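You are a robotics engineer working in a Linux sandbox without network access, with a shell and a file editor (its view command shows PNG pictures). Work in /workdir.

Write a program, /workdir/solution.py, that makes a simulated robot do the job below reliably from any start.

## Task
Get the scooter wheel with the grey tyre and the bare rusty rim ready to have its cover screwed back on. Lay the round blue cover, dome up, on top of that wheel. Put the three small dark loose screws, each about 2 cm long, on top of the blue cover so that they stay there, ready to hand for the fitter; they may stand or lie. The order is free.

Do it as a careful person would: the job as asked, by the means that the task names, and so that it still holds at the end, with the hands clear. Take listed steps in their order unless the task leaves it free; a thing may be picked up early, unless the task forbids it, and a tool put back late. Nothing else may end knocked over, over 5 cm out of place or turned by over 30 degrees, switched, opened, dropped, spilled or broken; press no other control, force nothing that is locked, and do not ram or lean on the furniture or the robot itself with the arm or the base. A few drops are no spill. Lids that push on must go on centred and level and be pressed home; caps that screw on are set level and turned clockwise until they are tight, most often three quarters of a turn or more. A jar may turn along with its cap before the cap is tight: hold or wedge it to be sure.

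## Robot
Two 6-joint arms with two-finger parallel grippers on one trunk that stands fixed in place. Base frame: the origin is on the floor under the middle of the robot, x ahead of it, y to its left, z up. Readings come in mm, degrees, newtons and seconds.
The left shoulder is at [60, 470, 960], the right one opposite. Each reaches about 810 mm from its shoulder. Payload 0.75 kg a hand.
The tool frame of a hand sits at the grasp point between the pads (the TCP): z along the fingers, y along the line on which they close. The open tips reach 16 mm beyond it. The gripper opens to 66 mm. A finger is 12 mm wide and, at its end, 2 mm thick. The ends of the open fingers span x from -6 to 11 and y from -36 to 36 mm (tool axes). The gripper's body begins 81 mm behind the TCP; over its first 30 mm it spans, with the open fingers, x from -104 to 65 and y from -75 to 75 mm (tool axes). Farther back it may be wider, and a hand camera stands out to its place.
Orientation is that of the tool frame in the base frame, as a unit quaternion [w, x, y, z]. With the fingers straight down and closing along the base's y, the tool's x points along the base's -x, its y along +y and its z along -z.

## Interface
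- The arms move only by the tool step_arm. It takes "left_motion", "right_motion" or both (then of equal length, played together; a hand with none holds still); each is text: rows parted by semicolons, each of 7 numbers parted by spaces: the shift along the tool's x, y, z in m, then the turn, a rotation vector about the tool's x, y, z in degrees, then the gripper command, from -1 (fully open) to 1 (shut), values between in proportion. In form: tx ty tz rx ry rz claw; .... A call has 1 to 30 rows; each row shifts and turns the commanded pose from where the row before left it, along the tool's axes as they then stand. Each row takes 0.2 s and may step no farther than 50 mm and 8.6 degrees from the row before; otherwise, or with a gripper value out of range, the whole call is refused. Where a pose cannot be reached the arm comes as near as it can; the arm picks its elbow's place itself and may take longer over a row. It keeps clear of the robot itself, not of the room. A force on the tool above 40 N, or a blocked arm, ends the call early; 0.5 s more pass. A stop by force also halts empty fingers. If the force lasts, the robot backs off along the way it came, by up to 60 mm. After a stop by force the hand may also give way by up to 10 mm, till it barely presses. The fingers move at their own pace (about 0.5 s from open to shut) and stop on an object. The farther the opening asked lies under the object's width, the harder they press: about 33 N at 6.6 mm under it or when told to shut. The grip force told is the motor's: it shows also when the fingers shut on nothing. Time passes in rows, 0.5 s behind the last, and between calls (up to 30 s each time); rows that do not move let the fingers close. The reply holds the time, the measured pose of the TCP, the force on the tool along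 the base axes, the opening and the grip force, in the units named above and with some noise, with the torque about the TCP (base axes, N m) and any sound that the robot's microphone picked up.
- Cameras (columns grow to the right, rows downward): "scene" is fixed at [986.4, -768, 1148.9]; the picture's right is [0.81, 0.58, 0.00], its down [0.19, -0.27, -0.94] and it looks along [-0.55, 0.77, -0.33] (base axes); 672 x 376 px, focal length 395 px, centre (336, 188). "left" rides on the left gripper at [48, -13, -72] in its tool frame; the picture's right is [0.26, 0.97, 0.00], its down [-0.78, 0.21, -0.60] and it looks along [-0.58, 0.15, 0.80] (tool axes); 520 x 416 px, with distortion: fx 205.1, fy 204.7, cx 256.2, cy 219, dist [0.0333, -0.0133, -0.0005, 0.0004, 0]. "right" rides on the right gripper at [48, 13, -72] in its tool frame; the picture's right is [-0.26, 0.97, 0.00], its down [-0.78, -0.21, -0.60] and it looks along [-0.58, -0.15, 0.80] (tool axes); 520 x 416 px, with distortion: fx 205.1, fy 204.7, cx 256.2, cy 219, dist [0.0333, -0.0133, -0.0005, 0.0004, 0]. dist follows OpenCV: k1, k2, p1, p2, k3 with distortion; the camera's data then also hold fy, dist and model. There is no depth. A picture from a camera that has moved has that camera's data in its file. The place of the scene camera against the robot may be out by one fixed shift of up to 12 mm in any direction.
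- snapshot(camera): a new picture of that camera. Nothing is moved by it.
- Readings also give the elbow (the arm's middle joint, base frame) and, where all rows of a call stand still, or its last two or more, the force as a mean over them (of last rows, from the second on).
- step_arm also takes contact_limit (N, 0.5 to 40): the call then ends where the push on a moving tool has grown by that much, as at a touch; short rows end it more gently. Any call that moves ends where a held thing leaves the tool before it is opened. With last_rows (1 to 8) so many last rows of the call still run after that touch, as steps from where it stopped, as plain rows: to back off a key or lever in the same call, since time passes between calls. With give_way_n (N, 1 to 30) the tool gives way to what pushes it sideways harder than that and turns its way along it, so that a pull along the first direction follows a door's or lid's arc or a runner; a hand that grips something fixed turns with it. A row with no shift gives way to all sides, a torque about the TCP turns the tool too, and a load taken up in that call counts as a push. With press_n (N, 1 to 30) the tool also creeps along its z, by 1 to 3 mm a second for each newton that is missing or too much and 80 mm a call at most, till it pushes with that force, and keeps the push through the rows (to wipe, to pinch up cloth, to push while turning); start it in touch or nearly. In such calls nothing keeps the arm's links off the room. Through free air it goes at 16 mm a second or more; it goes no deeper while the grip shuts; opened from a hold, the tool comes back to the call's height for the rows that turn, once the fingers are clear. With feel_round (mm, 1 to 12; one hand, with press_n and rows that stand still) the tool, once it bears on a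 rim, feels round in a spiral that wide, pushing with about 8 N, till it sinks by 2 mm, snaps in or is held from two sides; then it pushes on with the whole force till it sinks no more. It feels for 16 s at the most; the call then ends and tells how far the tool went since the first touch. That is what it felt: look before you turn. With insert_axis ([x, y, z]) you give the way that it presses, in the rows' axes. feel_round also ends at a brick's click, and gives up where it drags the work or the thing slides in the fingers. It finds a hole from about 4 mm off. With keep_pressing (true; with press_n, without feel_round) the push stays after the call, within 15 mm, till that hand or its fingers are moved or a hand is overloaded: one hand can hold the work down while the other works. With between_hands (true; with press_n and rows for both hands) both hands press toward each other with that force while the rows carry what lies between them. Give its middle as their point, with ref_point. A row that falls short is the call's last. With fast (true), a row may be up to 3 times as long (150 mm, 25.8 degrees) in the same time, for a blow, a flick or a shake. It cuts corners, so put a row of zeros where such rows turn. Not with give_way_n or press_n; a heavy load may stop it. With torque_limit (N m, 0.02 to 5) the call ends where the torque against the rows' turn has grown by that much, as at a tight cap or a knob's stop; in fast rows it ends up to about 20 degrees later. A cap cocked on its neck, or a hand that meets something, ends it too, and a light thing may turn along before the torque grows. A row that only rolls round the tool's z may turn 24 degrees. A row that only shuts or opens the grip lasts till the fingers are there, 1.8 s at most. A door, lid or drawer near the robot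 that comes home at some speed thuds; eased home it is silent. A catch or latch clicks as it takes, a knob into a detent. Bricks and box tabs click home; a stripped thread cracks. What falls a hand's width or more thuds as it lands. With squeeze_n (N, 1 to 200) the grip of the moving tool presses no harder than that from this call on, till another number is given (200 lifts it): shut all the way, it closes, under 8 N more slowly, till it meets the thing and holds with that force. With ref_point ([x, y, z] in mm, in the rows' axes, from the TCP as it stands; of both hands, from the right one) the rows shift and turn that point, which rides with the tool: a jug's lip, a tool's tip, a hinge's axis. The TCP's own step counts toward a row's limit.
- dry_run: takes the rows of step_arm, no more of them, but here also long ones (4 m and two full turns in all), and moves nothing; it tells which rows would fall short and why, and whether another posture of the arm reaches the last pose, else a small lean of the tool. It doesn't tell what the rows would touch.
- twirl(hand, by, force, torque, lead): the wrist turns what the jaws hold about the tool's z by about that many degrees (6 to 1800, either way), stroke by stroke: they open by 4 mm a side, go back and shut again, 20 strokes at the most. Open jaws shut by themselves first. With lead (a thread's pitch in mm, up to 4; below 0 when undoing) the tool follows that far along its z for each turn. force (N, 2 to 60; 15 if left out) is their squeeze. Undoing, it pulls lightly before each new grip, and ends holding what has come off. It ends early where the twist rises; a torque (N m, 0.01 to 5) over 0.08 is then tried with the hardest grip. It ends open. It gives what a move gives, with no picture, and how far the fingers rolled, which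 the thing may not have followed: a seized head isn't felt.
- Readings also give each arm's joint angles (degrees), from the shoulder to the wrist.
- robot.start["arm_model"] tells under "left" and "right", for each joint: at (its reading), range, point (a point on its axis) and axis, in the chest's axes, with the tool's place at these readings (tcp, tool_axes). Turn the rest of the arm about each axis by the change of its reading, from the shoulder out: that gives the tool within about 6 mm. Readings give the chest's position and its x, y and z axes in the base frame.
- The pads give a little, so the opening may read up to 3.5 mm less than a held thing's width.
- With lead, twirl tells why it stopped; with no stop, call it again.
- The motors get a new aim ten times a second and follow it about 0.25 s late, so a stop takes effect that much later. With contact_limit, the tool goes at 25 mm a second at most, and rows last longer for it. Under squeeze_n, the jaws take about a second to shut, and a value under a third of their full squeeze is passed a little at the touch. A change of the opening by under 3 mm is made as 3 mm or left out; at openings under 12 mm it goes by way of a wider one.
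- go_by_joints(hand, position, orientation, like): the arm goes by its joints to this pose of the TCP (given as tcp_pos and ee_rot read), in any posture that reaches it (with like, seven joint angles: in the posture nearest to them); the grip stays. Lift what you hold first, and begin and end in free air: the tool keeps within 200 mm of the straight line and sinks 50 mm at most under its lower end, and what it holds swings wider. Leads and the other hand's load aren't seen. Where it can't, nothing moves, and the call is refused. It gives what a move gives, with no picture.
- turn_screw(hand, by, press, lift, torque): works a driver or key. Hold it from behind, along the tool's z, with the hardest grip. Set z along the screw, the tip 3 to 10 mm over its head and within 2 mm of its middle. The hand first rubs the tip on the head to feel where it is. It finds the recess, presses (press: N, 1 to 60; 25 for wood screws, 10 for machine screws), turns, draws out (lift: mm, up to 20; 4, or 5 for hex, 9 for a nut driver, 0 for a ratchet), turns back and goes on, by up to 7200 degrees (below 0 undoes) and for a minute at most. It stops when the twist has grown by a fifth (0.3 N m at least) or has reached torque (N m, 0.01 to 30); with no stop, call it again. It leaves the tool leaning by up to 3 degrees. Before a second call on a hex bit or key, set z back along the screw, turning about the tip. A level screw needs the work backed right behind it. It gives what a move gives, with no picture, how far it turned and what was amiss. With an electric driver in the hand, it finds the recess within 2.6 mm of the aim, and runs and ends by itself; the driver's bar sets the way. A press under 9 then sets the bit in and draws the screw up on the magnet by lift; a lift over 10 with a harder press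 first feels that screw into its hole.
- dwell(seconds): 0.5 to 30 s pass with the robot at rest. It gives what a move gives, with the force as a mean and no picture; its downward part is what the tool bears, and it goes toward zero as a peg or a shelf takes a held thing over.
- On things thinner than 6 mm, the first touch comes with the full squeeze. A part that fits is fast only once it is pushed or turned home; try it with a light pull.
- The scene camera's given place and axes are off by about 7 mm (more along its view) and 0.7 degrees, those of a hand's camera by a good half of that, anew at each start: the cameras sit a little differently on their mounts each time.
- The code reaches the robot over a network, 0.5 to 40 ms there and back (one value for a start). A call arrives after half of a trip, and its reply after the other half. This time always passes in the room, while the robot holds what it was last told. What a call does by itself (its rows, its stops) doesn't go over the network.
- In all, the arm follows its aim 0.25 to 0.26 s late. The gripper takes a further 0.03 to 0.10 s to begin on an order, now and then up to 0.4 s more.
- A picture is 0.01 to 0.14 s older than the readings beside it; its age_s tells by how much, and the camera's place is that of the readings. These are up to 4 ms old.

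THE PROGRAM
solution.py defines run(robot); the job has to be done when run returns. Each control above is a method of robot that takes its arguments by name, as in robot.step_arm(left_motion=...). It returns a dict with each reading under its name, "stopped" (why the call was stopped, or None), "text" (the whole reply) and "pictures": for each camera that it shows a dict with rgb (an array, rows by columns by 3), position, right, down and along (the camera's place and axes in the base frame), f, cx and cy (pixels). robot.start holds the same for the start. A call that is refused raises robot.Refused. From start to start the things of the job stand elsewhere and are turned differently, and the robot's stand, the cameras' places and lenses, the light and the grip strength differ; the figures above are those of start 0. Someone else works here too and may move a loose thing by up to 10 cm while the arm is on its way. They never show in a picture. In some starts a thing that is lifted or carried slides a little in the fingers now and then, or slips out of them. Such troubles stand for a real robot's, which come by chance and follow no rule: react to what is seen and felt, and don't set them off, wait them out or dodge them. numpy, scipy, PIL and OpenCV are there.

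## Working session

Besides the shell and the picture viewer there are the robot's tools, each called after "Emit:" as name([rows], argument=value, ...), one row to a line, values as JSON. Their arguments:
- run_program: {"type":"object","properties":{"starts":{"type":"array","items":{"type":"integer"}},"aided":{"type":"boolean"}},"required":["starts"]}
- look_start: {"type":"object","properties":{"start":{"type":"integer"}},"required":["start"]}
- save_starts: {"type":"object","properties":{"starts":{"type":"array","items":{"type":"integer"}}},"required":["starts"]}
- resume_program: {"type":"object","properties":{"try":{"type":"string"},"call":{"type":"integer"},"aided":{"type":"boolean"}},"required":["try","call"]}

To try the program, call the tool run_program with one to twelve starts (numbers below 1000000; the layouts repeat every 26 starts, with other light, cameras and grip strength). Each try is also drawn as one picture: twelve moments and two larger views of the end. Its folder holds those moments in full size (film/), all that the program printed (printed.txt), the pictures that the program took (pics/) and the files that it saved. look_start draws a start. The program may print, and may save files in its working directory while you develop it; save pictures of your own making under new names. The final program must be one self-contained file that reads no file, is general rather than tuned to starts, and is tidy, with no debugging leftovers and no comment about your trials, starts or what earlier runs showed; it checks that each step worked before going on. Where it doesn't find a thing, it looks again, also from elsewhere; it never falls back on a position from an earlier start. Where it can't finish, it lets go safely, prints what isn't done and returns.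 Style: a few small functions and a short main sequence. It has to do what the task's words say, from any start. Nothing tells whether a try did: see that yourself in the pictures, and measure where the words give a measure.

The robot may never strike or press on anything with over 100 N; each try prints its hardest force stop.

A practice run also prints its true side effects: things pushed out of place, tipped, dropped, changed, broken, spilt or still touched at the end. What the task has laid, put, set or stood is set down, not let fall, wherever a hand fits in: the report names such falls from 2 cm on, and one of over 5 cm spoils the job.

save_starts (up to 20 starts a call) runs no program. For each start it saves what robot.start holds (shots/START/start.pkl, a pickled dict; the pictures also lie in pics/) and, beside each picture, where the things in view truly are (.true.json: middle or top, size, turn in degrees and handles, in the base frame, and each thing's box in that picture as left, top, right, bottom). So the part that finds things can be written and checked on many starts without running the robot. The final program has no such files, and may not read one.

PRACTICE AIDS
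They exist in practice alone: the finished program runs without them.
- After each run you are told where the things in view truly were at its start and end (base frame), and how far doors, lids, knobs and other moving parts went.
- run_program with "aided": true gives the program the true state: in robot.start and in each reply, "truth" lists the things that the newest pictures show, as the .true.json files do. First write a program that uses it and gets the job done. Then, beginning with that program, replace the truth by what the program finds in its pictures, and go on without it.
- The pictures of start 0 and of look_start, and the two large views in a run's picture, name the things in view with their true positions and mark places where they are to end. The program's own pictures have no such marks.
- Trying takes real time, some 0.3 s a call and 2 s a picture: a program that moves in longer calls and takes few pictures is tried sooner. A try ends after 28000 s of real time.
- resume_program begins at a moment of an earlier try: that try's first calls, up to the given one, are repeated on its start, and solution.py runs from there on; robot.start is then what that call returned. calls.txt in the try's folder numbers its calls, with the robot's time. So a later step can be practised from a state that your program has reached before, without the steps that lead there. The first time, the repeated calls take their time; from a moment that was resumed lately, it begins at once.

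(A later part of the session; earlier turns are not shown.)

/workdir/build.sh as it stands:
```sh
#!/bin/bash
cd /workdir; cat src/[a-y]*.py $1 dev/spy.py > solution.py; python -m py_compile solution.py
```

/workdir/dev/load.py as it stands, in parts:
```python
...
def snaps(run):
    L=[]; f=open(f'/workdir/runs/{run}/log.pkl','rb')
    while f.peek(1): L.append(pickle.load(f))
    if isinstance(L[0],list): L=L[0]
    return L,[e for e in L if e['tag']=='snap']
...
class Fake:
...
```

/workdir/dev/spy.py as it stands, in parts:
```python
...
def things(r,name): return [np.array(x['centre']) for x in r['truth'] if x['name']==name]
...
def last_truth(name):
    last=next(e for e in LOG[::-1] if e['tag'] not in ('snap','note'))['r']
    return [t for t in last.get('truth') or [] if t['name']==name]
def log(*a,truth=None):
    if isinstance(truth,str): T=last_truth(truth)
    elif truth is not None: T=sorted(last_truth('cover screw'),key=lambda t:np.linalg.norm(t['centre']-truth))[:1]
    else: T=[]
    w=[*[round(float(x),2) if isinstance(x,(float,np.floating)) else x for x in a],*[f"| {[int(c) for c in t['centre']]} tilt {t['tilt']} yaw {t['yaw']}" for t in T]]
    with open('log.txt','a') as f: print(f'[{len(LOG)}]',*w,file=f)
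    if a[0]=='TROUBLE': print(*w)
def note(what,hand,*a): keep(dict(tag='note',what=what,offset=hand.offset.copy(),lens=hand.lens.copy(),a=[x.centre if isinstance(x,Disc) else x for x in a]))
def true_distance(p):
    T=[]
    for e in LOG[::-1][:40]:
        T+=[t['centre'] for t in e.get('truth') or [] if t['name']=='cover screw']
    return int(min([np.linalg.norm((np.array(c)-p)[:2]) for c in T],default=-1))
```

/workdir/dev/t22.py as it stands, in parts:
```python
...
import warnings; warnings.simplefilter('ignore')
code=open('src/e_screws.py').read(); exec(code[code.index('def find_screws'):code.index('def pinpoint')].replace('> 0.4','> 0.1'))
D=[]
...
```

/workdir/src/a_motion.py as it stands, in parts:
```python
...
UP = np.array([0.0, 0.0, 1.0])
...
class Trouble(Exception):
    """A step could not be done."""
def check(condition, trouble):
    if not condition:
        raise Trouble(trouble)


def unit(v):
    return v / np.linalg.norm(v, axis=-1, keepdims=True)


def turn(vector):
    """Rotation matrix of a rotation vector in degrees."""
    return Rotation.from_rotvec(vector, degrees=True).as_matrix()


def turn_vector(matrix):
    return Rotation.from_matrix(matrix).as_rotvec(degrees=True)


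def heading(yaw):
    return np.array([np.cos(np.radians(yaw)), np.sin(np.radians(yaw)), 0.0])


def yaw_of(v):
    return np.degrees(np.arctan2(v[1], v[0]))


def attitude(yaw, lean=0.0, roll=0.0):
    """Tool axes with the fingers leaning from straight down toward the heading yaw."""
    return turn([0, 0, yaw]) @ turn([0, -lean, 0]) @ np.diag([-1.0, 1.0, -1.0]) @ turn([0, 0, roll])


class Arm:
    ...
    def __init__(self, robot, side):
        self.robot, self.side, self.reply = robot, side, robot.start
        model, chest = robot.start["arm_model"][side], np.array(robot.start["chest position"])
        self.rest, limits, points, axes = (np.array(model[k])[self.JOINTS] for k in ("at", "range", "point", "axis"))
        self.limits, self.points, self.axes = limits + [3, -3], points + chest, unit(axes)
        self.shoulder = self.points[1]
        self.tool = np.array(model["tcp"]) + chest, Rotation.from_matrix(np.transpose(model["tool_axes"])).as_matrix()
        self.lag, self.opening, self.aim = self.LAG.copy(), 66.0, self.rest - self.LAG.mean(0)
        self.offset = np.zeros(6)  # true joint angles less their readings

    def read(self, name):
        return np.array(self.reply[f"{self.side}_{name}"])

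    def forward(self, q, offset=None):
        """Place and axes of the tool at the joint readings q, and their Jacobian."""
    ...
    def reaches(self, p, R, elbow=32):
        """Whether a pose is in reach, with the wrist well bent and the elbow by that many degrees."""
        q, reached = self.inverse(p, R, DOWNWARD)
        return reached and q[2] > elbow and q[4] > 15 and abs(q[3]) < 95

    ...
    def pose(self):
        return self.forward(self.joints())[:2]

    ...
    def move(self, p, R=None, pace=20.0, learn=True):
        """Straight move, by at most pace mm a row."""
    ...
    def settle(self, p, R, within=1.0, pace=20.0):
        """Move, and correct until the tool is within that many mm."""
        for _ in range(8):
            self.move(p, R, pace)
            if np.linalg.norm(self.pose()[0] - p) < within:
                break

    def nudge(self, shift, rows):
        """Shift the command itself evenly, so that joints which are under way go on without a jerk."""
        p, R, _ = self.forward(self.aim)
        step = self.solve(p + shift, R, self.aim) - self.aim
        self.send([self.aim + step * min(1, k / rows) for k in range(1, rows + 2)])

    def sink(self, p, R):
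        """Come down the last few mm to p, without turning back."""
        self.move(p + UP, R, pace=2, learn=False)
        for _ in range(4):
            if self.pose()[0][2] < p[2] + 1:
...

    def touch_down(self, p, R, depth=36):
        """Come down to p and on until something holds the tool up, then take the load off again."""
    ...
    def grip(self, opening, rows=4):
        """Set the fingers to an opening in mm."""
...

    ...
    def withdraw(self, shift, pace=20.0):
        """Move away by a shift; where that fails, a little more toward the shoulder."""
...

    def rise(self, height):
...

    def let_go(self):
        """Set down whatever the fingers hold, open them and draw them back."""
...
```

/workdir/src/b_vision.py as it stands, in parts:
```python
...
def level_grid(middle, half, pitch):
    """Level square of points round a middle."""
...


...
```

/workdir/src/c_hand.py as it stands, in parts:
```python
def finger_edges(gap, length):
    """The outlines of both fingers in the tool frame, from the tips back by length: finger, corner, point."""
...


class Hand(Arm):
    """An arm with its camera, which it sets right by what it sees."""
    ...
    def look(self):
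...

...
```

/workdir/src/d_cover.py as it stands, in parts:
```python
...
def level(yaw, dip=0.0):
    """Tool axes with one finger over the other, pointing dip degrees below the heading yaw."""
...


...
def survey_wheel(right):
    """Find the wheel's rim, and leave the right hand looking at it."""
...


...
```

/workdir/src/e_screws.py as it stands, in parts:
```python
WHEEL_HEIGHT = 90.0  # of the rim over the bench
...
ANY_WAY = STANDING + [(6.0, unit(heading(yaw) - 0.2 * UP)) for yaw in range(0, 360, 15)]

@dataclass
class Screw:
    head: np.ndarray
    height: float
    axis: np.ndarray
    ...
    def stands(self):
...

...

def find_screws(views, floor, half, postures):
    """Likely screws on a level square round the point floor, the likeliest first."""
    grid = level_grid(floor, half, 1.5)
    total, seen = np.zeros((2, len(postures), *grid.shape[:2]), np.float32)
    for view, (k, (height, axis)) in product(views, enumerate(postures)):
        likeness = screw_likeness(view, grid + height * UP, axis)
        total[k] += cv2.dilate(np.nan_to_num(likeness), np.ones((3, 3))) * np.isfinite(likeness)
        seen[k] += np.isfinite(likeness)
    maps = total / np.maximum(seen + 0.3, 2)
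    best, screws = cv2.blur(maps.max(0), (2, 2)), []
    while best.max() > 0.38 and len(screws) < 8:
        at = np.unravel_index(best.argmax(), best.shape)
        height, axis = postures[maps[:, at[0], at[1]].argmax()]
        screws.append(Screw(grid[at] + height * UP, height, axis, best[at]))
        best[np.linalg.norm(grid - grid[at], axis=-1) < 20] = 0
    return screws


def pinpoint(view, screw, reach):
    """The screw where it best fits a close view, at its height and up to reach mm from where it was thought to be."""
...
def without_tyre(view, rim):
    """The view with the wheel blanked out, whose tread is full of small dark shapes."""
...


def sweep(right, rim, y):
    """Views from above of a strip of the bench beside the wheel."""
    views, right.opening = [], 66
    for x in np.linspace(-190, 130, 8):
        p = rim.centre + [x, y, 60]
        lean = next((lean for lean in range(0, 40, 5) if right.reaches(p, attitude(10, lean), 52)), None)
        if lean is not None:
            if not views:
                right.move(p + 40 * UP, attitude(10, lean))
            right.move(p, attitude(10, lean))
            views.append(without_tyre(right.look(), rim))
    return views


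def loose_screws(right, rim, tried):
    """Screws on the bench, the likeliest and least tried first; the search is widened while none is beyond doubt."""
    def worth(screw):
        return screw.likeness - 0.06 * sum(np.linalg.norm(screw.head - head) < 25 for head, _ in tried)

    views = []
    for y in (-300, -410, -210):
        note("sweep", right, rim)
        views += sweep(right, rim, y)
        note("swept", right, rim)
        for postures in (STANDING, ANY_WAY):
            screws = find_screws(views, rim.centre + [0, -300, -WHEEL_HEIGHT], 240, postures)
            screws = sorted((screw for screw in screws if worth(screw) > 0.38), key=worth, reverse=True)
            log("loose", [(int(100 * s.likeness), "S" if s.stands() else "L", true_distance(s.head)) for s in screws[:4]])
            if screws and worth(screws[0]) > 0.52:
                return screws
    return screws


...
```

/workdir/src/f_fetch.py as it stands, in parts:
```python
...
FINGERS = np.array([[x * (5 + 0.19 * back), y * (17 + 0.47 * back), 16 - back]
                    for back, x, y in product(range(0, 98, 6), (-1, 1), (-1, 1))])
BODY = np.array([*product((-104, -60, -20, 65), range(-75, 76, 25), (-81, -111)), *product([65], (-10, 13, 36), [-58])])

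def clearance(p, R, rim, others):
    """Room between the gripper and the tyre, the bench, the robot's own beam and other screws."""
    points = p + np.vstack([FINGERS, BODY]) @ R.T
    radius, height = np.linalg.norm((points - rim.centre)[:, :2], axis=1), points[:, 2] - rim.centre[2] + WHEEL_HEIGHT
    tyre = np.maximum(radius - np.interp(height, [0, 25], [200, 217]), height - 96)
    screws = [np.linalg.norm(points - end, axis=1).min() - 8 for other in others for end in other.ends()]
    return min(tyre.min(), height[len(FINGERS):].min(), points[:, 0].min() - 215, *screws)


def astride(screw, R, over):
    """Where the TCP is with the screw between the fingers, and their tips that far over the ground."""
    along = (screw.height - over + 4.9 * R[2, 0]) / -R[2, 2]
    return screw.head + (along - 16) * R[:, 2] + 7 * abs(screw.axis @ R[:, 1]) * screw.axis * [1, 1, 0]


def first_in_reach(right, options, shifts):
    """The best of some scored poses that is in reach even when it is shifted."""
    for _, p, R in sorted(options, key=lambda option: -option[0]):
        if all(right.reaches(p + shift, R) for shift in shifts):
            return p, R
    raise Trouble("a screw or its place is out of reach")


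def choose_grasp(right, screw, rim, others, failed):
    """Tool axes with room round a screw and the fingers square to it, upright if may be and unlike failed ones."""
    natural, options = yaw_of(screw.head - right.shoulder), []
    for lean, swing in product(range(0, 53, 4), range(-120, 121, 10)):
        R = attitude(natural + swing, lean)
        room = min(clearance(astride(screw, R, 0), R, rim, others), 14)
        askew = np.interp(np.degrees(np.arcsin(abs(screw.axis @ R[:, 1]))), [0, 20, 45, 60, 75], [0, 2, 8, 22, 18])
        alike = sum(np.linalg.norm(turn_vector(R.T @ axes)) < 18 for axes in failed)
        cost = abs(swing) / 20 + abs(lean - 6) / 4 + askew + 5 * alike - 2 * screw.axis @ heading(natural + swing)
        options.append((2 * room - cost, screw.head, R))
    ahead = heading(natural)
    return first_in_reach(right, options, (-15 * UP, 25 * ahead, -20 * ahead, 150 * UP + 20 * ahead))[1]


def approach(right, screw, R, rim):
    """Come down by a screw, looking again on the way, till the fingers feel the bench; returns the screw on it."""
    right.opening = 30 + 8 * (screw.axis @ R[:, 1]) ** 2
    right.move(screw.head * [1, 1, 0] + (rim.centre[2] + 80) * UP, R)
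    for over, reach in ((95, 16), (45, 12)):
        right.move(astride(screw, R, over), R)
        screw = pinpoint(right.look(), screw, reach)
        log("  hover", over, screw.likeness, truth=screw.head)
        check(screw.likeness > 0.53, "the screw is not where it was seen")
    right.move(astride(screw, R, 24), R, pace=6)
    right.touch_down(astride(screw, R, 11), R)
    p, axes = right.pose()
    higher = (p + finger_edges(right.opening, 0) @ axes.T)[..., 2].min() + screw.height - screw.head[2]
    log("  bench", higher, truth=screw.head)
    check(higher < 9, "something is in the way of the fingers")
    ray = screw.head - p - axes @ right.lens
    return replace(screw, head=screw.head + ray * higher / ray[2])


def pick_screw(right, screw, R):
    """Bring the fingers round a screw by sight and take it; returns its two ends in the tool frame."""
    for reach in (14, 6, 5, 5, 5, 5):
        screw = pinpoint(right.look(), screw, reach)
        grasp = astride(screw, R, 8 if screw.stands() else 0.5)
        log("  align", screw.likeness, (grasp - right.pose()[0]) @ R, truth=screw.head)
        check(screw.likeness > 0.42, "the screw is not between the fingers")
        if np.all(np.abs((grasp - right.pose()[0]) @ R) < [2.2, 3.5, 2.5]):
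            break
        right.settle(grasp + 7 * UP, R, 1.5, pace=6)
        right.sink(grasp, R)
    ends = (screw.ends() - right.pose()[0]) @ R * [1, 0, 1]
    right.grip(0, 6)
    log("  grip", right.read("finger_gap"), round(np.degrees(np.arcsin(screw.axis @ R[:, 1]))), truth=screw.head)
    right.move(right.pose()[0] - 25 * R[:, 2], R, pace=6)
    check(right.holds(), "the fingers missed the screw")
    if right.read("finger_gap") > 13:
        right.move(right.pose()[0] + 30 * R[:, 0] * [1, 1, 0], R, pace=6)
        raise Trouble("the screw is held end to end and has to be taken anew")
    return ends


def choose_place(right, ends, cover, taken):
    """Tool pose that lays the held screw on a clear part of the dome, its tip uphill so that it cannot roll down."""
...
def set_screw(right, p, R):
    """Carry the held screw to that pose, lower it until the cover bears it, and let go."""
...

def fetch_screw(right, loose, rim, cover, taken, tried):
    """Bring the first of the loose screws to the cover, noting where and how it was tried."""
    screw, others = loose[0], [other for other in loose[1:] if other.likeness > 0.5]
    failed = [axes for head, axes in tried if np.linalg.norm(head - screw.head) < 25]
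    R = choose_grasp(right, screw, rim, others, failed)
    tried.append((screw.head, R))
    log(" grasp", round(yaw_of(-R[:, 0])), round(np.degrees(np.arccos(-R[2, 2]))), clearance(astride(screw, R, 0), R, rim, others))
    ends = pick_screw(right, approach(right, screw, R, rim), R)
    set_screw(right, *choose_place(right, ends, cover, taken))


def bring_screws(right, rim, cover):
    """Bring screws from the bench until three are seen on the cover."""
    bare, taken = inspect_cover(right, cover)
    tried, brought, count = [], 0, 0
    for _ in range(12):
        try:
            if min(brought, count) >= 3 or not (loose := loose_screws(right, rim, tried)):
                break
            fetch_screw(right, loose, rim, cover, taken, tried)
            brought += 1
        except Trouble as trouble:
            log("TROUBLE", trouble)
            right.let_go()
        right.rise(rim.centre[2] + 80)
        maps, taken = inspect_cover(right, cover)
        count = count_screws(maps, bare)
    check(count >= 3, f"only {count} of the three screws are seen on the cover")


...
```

Emit:
run_program(starts=[28], aided=true)

```text
start 28: the program ran to its end; ended at 226 s after 149 calls; force stops 0; side effects: none; picture: runs/028_start28/film.png
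truly, at the start (base frame, mm): wheel cover middle [500.0, 240.0, 901.0], turned -90.0 degrees; scooter wheel middle [470.0, -70.0, 767.0], turned -90.0 degrees; cover screw middle [420.0, -310.0, 730.0], turned -108.0 degrees; cover screw middle [345.0, -319.0, 730.0], turned -91.0 degrees; cover screw middle [466.0, -419.0, 730.0], turned 93.0 degrees; spark plug middle [641.0, 551.0, 926.0], turned -90.0 degrees; old engine middle [686.0, 744.0, 852.0], turned -90.0 degrees
truly, at the end (base frame, mm): wheel cover middle [500.0, 240.0, 901.0], turned -90.0 degrees; scooter wheel middle [470.0, -70.0, 767.0], turned -90.0 degrees; cover screw middle [437.0, -282.0, 730.0], turned -31.0 degrees; cover screw middle [345.0, -319.0, 730.0], turned -91.0 degrees; cover screw middle [466.0, -419.0, 730.0], turned 93.0 degrees; brake drum middle [712.0, -391.0, 738.0], turned -90.0 degrees; spark plug middle [641.0, 551.0, 926.0], turned -90.0 degrees; old engine middle [686.0, 744.0, 852.0], turned -90.0 degrees; hammer middle [786.0, -177.0, 861.0], turned -93.0 degrees; crankcase half middle [701.0, -585.0, 759.0], turned -90.0 degrees; screwdriver middle [724.0, 65.0, 865.0], turned 6.0 degrees; gear shaft middle [875.0, -424.0, 742.0], turned -90.0 degrees
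TROUBLE -100 44 0 [(226,4,3),(223,5,3),(220,5,3),(216,6,4),(216,6,8),(216,5,12),(215,4,15)]
TROUBLE -100 30 0 [(230,5,3),(226,7,4),(224,8,6),(219,9,6),(219,9,9),(220,9,14),(220,9,19)]
TROUBLE -100 16 -1 [(237,1,3),(233,4,4),(229,5,3),(228,6,9),(228,6,12),(228,6,18)]
TROUBLE -88 44 0 [(223,4,1),(221,4,1),(218,5,2),(215,5,2),(215,5,6),(214,4,7),(214,4,11)]
TROUBLE -88 30 -1 [(229,3,2),(225,4,1),(222,6,2),(219,6,2),(219,7,4),(219,7,8),(219,7,11)]
TROUBLE -88 16 -1 [(238,4,1),(236,5,2),(233,6,2),(230,7,2),(228,8,5),(228,8,7),(229,8,12)]
```

```bash
cd /workdir && cat > dev/t52.py <<'E'
exec(open('/workdir/dev/load.py').read())
L,S=snaps('014_start2'); H=Hand(Fake(L),'right')
for q2 in (64,67,69,70):
  row=[]
  for q5 in (0,10,20,30):
    best=min(((abs(t[2]-720),np.linalg.norm((t-H.shoulder)[:2]),q3,np.degrees(np.arccos(-R[2,2]))) for q3 in np.arange(20,90,.1) for p,R,_ in [H.forward(np.array([20,q2,q3,0,q5,0.]))] for t in [p+R@[4.9,0,16]]))
    row.append(f'q5={q5}: d={best[1]:.0f} el={best[2]:.0f} lean={best[3]:.0f}')
  print(q2,*row,sep=' | ')
E
python dev/t52.py
```

```text
64 | q5=0: d=702 el=64 lean=53 | q5=10: d=698 el=60 lean=46 | q5=20: d=691 el=56 lean=40 | q5=30: d=678 el=53 lean=33
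67 | q5=0: d=717 el=58 lean=55 | q5=10: d=714 el=54 lean=49 | q5=20: d=707 el=51 lean=42 | q5=30: d=694 el=47 lean=36
69 | q5=0: d=727 el=55 lean=56 | q5=10: d=724 el=51 lean=50 | q5=20: d=716 el=47 lean=44 | q5=30: d=704 el=44 lean=37
70 | q5=0: d=731 el=53 lean=57 | q5=10: d=728 el=49 lean=51 | q5=20: d=721 el=46 lean=45 | q5=30: d=708 el=42 lean=38
```

```bash
cd /workdir && python - <<'E'
def sub(f,a,b):
    s=open(f).read(); assert s.count(a)==1,(f,a,s.count(a)); open(f,'w').write(s.replace(a,b))
def between(f,a,b,new):
    s=open(f).read(); i=s.index(a); j=s.index(b,i); open(f,'w').write(s[:i]+new+s[j:])
A='src/a_motion.py'; F='src/f_fetch.py'; E='src/e_screws.py'
sub(A,'limits + [3, -3]','limits + [0.5, -0.5]')
between(F,'def first_in_reach','def pick_screw','''def first_in_reach(right, options, shifts):
    """The best of some scored poses that is in reach even when it is shifted, or else when it is shifted a little."""
    for share, (_, p, R) in product((1, 0.15), sorted(options, key=lambda option: -option[0])):
        if all(right.reaches(p + share * shift, R) for shift in shifts):
            return p, R
    raise Trouble("a screw or its place is out of reach")


def best_by_screw(right, screw, options):
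    """The best of some scored tool axes with which the hand can come down by a screw."""
    ahead = heading(yaw_of(screw.head - right.shoulder))
    poses = [(score, astride(screw, R, 0), R) for score, R in options]
    return first_in_reach(right, poses, (-20 * UP, 25 * ahead, -20 * ahead, 145 * UP + 20 * ahead))[1]


def choose_grasp(right, screw, rim, others, failed):
    """Tool axes with room round a screw and the fingers square to it, upright if may be and unlike failed ones."""
    natural, options = yaw_of(screw.head - right.shoulder), []
    for lean, swing in product(range(0, 49, 4), range(-120, 121, 10)):
        R = attitude(natural + swing, lean)
        room = min(clearance(astride(screw, R, 0), R, rim, others), 14)
        askew = np.interp(np.degrees(np.arcsin(abs(screw.axis @ R[:, 1]))), [0, 20, 45, 55], [0, 2, 8, 60])
        alike = sum(np.linalg.norm(turn_vector(R.T @ axes)) < 18 for axes in failed)
        cost = abs(swing) / 20 + abs(lean - 6) / 4 + askew + 5 * alike - 2 * screw.axis @ heading(natural + swing)
        options.append((2 * room - cost, R))
    return best_by_screw(right, screw, options)


def hover(right, screw, R, rim):
    """Come close to a screw, looking for it again on the way; returns it as last seen."""
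    right.opening = 30 + 8 * (screw.axis @ R[:, 1]) ** 2
    right.move(screw.head * [1, 1, 0] + (rim.centre[2] + 80) * UP, R)
    for over, reach in ((95, 16), (45, 12)):
        right.move(astride(screw, R, over), R)
        screw = pinpoint(right.look(), screw, reach)
        log("  hover", over, screw.likeness, truth=screw.head)
        check(screw.likeness > 0.53, "the screw is not where it was seen")
    return screw


def rake(right, screw, rim):
    """Draw a screw away from the tyre with the fingertips, which come in aslant over it."""
    inward = yaw_of(rim.centre - screw.head)
    R = best_by_screw(right, screw, [(lean - abs(swing) / 2, attitude(inward + swing, lean))
                                     for lean, swing in product((28, 36, 44), range(-70, 71, 10))])
    screw, ahead = hover(right, screw, R, rim), heading(yaw_of(R[:, 2]))
    behind = replace(screw, head=screw.head + 6 * screw.axis * [1, 1, 0] + 22 * ahead, axis=-UP)
    while tyre_room(astride(behind, R, 6) + FINGERS * [1, 0.4, 1] @ R.T, rim) < -1:
        behind.head = behind.head - ahead
    right.grip(7, 2)
    right.settle(astride(behind, R, 24), R, 2, pace=6)
    right.touch_down(astride(behind, R, 6), R)
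    log("  rake", round(yaw_of(ahead) - inward), round(np.degrees(np.arccos(-R[2, 2]))), (right.pose()[0] + R @ [4.9, 0, 16] - screw.head - 6 * screw.axis) @ np.transpose([ahead, np.cross(UP, ahead), UP]), truth=screw.head)
    right.move(right.pose()[0] - 55 * ahead - 3 * UP, R, pace=4, learn=False)
    log("  raked", right.pose()[0][2] + (R @ [4.9, 0, 16])[2] - screw.head[2], truth=screw.head)


def feel_bench(right, screw, R):
    """Come down astride a screw till the fingers feel the bench; returns the screw at that level."""
    right.move(astride(screw, R, 24), R, pace=6)
    right.touch_down(astride(screw, R, 11), R)
    p, axes = right.pose()
    higher = (p + finger_edges(right.opening, 0) @ axes.T)[..., 2].min() + screw.height - screw.head[2]
    log("  bench", higher, truth=screw.head)
    check(higher < 9, "something is in the way of the fingers")
    ray = screw.head - p - axes @ right.lens
    return replace(screw, head=screw.head + ray * higher / ray[2])


''')
between(F,'def clearance','def astride','''def tyre_room(points, rim):
    """How far the nearest of some points is from the tyre, whose foot is drawn in."""
    radius, height = np.linalg.norm((points - rim.centre)[:, :2], axis=1), points[:, 2] - rim.centre[2] + WHEEL_HEIGHT
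    return np.maximum(radius - np.interp(height, [0, 25], [200, 217]), height - 96).min()


def clearance(p, R, rim, others):
    """Room between the gripper and the tyre, the bench, the robot's own beam and other screws."""
    points = p + np.vstack([FINGERS, BODY]) @ R.T
    bench = points[len(FINGERS):, 2].min() - rim.centre[2] + WHEEL_HEIGHT
    screws = [np.linalg.norm(points - end, axis=1).min() - 8 for other in others for end in other.ends()]
    return min(tyre_room(points, rim), bench, points[:, 0].min() - 215, *screws)


''')
between(F,'    if right.read("finger_gap") > 13:','    return ends','''    check(right.read("finger_gap") < 13, "the screw is held end to end")
''')
between(F,'def fetch_screw','def bring_screws','''def fetch_screw(right, loose, rim, tried):
    """Take the first of the loose screws and return its ends, or only rake it out if the tyre is in the way."""
    screw, others = loose[0], [other for other in loose[1:] if other.likeness > 0.5]
    failed = [axes for head, axes in tried if np.linalg.norm(head - screw.head) < 25]
    R = choose_grasp(right, screw, rim, others, failed)
    tried.append((screw.head, R))
    log(" grasp", round(yaw_of(-R[:, 0])), round(np.degrees(np.arccos(-R[2, 2]))), clearance(astride(screw, R, 0), R, rim, others))
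    if tyre_room(astride(screw, R, 0) + FINGERS @ R.T, rim) < 6 and len(failed) % 3 < 2:
        rake(right, screw, rim)
        raise Trouble("the screw has to be taken from its new place")
    return pick_screw(right, feel_bench(right, hover(right, screw, R, rim), R), R)


''')
sub(F,'''            fetch_screw(right, loose, rim, cover, taken, tried)
''','''            ends = fetch_screw(right, loose, rim, tried)
            set_screw(right, *choose_place(right, ends, cover, taken))
''')
between(E,'def sweep','def loose_screws','''def sweep(right, rim, first, last, y, height, yaw):
    """Views of a strip of the bench beside the wheel, from a row of places about the rim's middle."""
    views, right.opening = [], 66
    for x in np.linspace(first, last, 8):
        p = rim.centre + [x, y, height]
        R = next((R for R in (attitude(yaw, lean) for lean in range(0, 40, 5)) if right.reaches(p, R, 52)), None)
        if R is not None:
            if not views:
                right.move(p + (100 - height) * UP, R)
            right.move(p, R)
            views.append(without_tyre(right.look(), rim))
    right.rise(rim.centre[2] + 60)
    return views


''')
sub(E,'''    for y in (-300, -410, -210):
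''','''    for strip in STRIPS:
''')
sub(E,'sweep(right, rim, y)\n','sweep(right, rim, *strip)\n')
sub(E,'''

@dataclass
class Screw''','''# Rows of places to look for screws from: first and last x, y and height from the rim's middle, and the hand's heading.
STRIPS = [(-190, 130, -300, 60, 10), (-150, 100, -280, -35, 55), (-190, 130, -410, 60, 10), (-190, 130, -210, 60, 10)]


@dataclass
class Screw''')
sub(E,'def find_screws(views, floor, half, postures):\n    """Likely screws on a level square round the point floor, the likeliest first."""\n    grid = level_grid(floor, half, 1.5)',
 'def find_screws(views, rim, postures):\n    """Likely screws on the bench beside the wheel, the likeliest first."""\n    grid = level_grid(rim.centre + [0, -300, -WHEEL_HEIGHT], 240, 1.5)')
sub(E,'''    best, screws = cv2.blur(maps.max(0), (2, 2)), []
''','''    best, screws = cv2.blur(maps.max(0), (2, 2)) * (np.linalg.norm((grid - rim.centre)[..., :2], axis=-1) > 202), []
''')
sub(E,'find_screws(views, rim.centre + [0, -300, -WHEEL_HEIGHT], 240, postures)','find_screws(views, rim, postures)')
E
cat > dev/x_tyre.py <<'E'


def experiment(robot):
    left, right = Hand(robot, "left"), Hand(robot, "right")
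    rim = survey_wheel(right); W = things(robot.start, "scooter wheel")[0]
    rng = np.random.default_rng(int(abs(rim.centre[0]) * 1000) % 9999)
    def mine(c): return np.r_[(np.array(c) - W + rim.centre)[:2], rim.centre[2] - 84]
    def true_near(p):
        t = min(last_truth("cover screw"), key=lambda t: np.linalg.norm(mine(t["centre"]) - p)); return mine(t["centre"]), t
    def radius(p): return round(np.linalg.norm((p - rim.centre)[:2]))
    # clear the others away, then work with one screw
    def put(ends, at, axis_yaw):
        best = None
        for lean, yaw, roll in product((4, 12), range(-60, 121, 10), (0,) if abs((ends[1] - ends[0])[2]) < 11 else (-22, 22)):
            R = turn(roll * heading(yaw)) @ attitude(yaw, lean); head, tip = ends @ R.T
            p = at - (head + tip) / 2 * [1, 1, 0] - (min(head[2], tip[2] + 3) - 7) * UP
            s = abs(unit((tip - head)[:2]) @ heading(axis_yaw)[:2]) + min(clearance(p, R, rim, []), 8) / 8
            if (not best or s > best[0]) and right.reaches(p, R) and right.reaches(p + 150 * UP, R): best = s, p, R
        _, p, R = best
        right.rise(rim.centre[2] + 60); right.move(p * [1, 1, 0] + (rim.centre[2] + 60) * UP, attitude(30, 10)); right.move(p + 60 * UP, R); right.settle(p + 12 * UP, R, 2, pace=6); right.sink(p, R)
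        right.grip(24); right.withdraw(40 * UP, pace=6)
    def push(at, goal):
        p, t = true_near(at); inward = heading(yaw_of(rim.centre - p)); R = attitude(yaw_of(inward), 40)
        s = Screw(p - 26 * inward, 6.0, -UP, 1); right.opening = 7
        right.rise(rim.centre[2] + 20); right.move(astride(s, R, 70), R); right.move(astride(s, R, 24), R, pace=6); right.touch_down(astride(s, R, 11), R)
        for _ in range(40):
            right.nudge(3 * inward, 2); p, t = true_near(p)
            if radius(p) <= goal or radius(right.pose()[0]) < 232: break
        right.withdraw(-40 * R[:, 2], pace=8); right.rise(rim.centre[2] + 80)
        return true_near(p)
    ends = None
    for k, spot in enumerate(([-60, -480], [40, -480], None)):
        for _ in range(3):
            try:
                loose = [s for s in loose_screws(right, rim, [(rim.centre + [x, -480, -84], 0) for x in (-60, 40) for _ in range(9)]) if s.head[1] > rim.centre[1] - 440]
                ends = fetch_screw(right, loose, rim, [])
                if spot: put(ends, rim.centre + [*spot, -84], 0); right.rise(rim.centre[2] + 80)
                break
            except Trouble as t:
                log("trouble", t); right.let_go(); right.rise(rim.centre[2] + 80)
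    for cycle in range(5):
        a = rng.uniform(-128, -75); at = rim.centre + 278 * heading(a) - 84 * UP
        try:
            put(ends, at, a + 90 + rng.uniform(-30, 30)); p, t = push(at, rng.uniform(221, 236))
        except Trouble as t:
            log("TROUBLE", "harness", t); return
        views = []
        for strip in STRIPS[:2]:
            note("sweep", right, rim); views.append(sweep(right, rim, *strip)); note("swept", right, rim)
        tried, story = [], []
        for attempt in range(4):
            found = [s for s in find_screws(views[-1], rim, ANY_WAY) if s.head[1] > rim.centre[1] - 420]
            if not found: story.append("unseen"); break
            s = found[0]
            story.append(f"r{radius(s.head)} {'S' if s.stands() else round(np.degrees(np.arccos(s.axis @ heading(yaw_of(rim.centre - s.head)))))} L{s.likeness:.2f}/{true_distance(s.head - rim.centre + W)}")
            try:
                ends = fetch_screw(right, found[:1], rim, tried); story.append("GOT"); break
            except Trouble as t:
                story.append("raked" if "new place" in str(t) else str(t)[:40]); right.let_go(); right.rise(rim.centre[2] + 80)
                note("sweep", right, rim); views.append(sweep(right, rim, *STRIPS[1])); note("swept", right, rim)
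        log("TROUBLE", f"true r{radius(p)}:", "; ".join(story))
        if story[-1] != "GOT": return
E
./build.sh dev/x_tyre.py
```

```text
(no output)
```

Emit:
run_program(starts=[28,34,26], aided=true)

```text
start 28: the program ran to its end; ended at 939 s after 544 calls; force stops 0; side effects: none; picture: runs/029_start28/film.png
truly, at the start (base frame, mm): wheel cover middle [500.0, 240.0, 901.0], turned -90.0 degrees; scooter wheel middle [470.0, -70.0, 767.0], turned -90.0 degrees; cover screw middle [420.0, -310.0, 730.0], turned -108.0 degrees; cover screw middle [345.0, -319.0, 730.0], turned -91.0 degrees; cover screw middle [466.0, -419.0, 730.0], turned 93.0 degrees; spark plug middle [641.0, 551.0, 926.0], turned -90.0 degrees; old engine middle [686.0, 744.0, 852.0], turned -90.0 degrees
truly, at the end (base frame, mm): wheel cover middle [500.0, 240.0, 901.0], turned -90.0 degrees; scooter wheel middle [470.0, -70.0, 767.0], turned -90.0 degrees; cover screw middle [307.0, -301.0, 725.0], turned 34.0 degrees; spark plug middle [641.0, 551.0, 926.0], turned -90.0 degrees; old engine middle [686.0, 744.0, 852.0], turned -90.0 degrees
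truly, parts that move: wheel axle turns from 0 (shut) to 360 (open) degrees: 0 at the start, 0 to 0 on the way, 0 at the end
TROUBLE true r225: r219 158 L0.47/8; GOT
TROUBLE true r222: r211 70 L0.42/191; the screw is not where it was seen; r210 87 L0.38/198; the screw is not where it was seen; r269 78 L0.39/248; the screw is not where it was seen; r216 164 L0.41/8; GOT
TROUBLE true r246: r239 155 L0.59/7; GOT
TROUBLE harness the right hand cannot reach [ 270. -335.  759.]

start 34: the program ran to its end; ended at 675 s after 384 calls; force stops 0; side effects: none; picture: runs/029_start34/film.png
truly, at the start (base frame, mm): wheel cover middle [550.0, 290.0, 901.0], turned -90.0 degrees; scooter wheel middle [520.0, -20.0, 767.0], turned -90.0 degrees; cover screw middle [499.0, -310.0, 730.0], turned 95.0 degrees; cover screw middle [449.0, -332.0, 730.0], turned -154.0 degrees; cover screw middle [639.0, -358.0, 730.0], turned -125.0 degrees; spark plug middle [691.0, 601.0, 926.0], turned -90.0 degrees; old engine middle [736.0, 794.0, 852.0], turned -90.0 degrees
truly, at the end (base frame, mm): wheel cover middle [550.0, 290.0, 901.0], turned -90.0 degrees; scooter wheel middle [520.0, -20.0, 767.0], turned -90.0 degrees; brake drum middle [762.0, -341.0, 738.0], turned -90.0 degrees; hammer middle [835.0, -127.0, 861.0], turned -93.0 degrees; crankcase half middle [751.0, -535.0, 759.0], turned -90.0 degrees; gear shaft middle [925.0, -374.0, 742.0], turned -90.0 degrees; spark plug middle [691.0, 601.0, 926.0], turned -90.0 degrees; old engine middle [736.0, 794.0, 852.0], turned -90.0 degrees; screwdriver middle [774.0, 115.0, 865.0], turned 6.0 degrees; wheel axle middle [1023.0, -128.0, 931.0], turned to 0.0 degrees (shut 0.0, open 360.0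)
truly, parts that move: wheel axle turns from 0 (shut) to 360 (open) degrees: 0 at the start, 0 to 0 on the way, 0 at the end
TROUBLE true r223: r221 93 L0.43/6; raked; r225 78 L0.42/4; the screw is not between the fingers; r208 80 L0.39/219; the screw is not where it was seen; r224 78 L0.40/3; something is in the way of the fingers

start 26: the program ran to its end; ended at 417 s after 277 calls; force stops 0; side effects: none; picture: runs/029_start26/film.png
truly, at the start (base frame, mm): wheel cover middle [600.0, 240.0, 901.0], turned -90.0 degrees; scooter wheel middle [570.0, -70.0, 767.0], turned -90.0 degrees; cover screw middle [518.0, -319.0, 730.0], turned 62.0 degrees; cover screw middle [485.0, -344.0, 730.0], turned 30.0 degrees; cover screw middle [678.0, -394.0, 730.0], turned -140.0 degrees; old engine middle [786.0, 744.0, 852.0], turned -90.0 degrees; spark plug middle [741.0, 551.0, 926.0], turned -90.0 degrees
truly, at the end (base frame, mm): wheel cover middle [600.0, 240.0, 901.0], turned -90.0 degrees; scooter wheel middle [570.0, -70.0, 767.0], turned -90.0 degrees; cover screw middle [634.0, -345.0, 725.0], turned -34.0 degrees; brake drum middle [812.0, -391.0, 738.0], turned -90.0 degrees; hammer middle [886.0, -177.0, 861.0], turned -93.0 degrees; crankcase half middle [805.0, -585.0, 759.0], turned -85.0 degrees; gear shaft middle [975.0, -420.0, 742.0], turned -90.0 degrees; old engine middle [786.0, 744.0, 852.0], turned -90.0 degrees; spark plug middle [741.0, 551.0, 926.0], turned -90.0 degrees; screwdriver middle [824.0, 65.0, 865.0], turned 6.0 degrees
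truly, parts that move: wheel axle turns from 0 (shut) to 360 (open) degrees: 0 at the start, 0 to 0 on the way, 0 at the end
TROUBLE true r260: r251 166 L0.60/9; GOT
TROUBLE harness the right hand cannot reach [ 655. -439.  805.]
```

```bash
cd /workdir && ls && ls src dev runs | head -150 && wc -l src/*.py && cat build.sh final.sh
```

```text
__pycache__
build.sh
dev
final.sh
pics
runs
shots
solution.py
src
src_old1
src_old2
src_old3
start0
dev:
ba.py
ba_004_start0_left.pkl
ba_004_start0_right.pkl
ba_004_start3_left.pkl
ba_004_start3_right.pkl
ba_004_start5_left.pkl
ba_004_start5_right.pkl
close.py
e1.py
e2.py
e3.py
e4.py
e5.py
e6.py
e7.py
e_alt.py
ends.py
final_v1.py
kin.py
lib.py
lk.py
load.py
ls.py
m.py
mem.txt
o1.txt
obs.pkl
scene0.png
scene1.png
scene2.png
seq.py
show.py
spy.py
sum.py
t1.py
t10.py
t11.py
t12.py
t13.py
t14.py
t15.py
t16.py
t17.py
t18.py
t19.py
t2.py
t20.py
t21.py
t22.py
t23.py
t24.py
t25.py
t26.py
t27.py
t28.py
t29.py
t3.py
t30.py
t31.py
t32.py
t4.py
t40.py
t41.py
t42.py
t43.py
t44.py
t45.py
t46.py
t47.py
t48.py
t49.py
t5.py
t50.py
t51.py
t52.py
t6.py
t7.py
t8.py
t9.py
trace.py
view.py
x_cover.py
x_cover2.py
x_lying.py
x_probe.py
x_tyre.py
z.png
z1.png

runs:
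010_start1
010_start2
010_start3
011_start1
011_start10
011_start2
011_start3
011_start4
011_start6
011_start8
011_start9
012_start1
012_start4
012_start6
013_start1
013_start6
013_start9
014_start2
014_start3
014_start5
014_start7
014_start8
014_start9
015_start11
015_start12
015_start13
015_start14
015_start15
015_start16
015_start17
015_start2
016_start18
016_start19
016_start20
016_start21
016_start22
016_start23
016_start24
016_start25
016_start26
016_start27
016_start28
016_start29
017_start12
017_start13
017_start15
017_start2
017_start4
017_start9
018_start18
018_start20
018_start21
018_start25
018_start30
018_start31
018_start32
018_start33
019_start21
019_start30
  237 src/a_motion.py
  126 src/b_vision.py
   83 src/c_hand.py
  165 src/d_cover.py
  168 src/e_screws.py
  199 src/f_fetch.py
  978 total
#!/bin/bash
cd /workdir; cat src/[a-y]*.py $1 dev/spy.py > solution.py; python -m py_compile solution.py
#!/bin/bash
cd /workdir
cat src/[a-y]*.py | grep -v '^ *\(log\|note\)(' | python -c "
import sys,re
s=sys.stdin.read().replace('except Trouble as trouble:','except Trouble:')
open('solution.py','w').write(s)"
python -m py_compile solution.py; python -m pyflakes solution.py 2>/dev/null; wc -l solution.py; grep -n 'log(\|note(\|truth\|print' solution.py
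```

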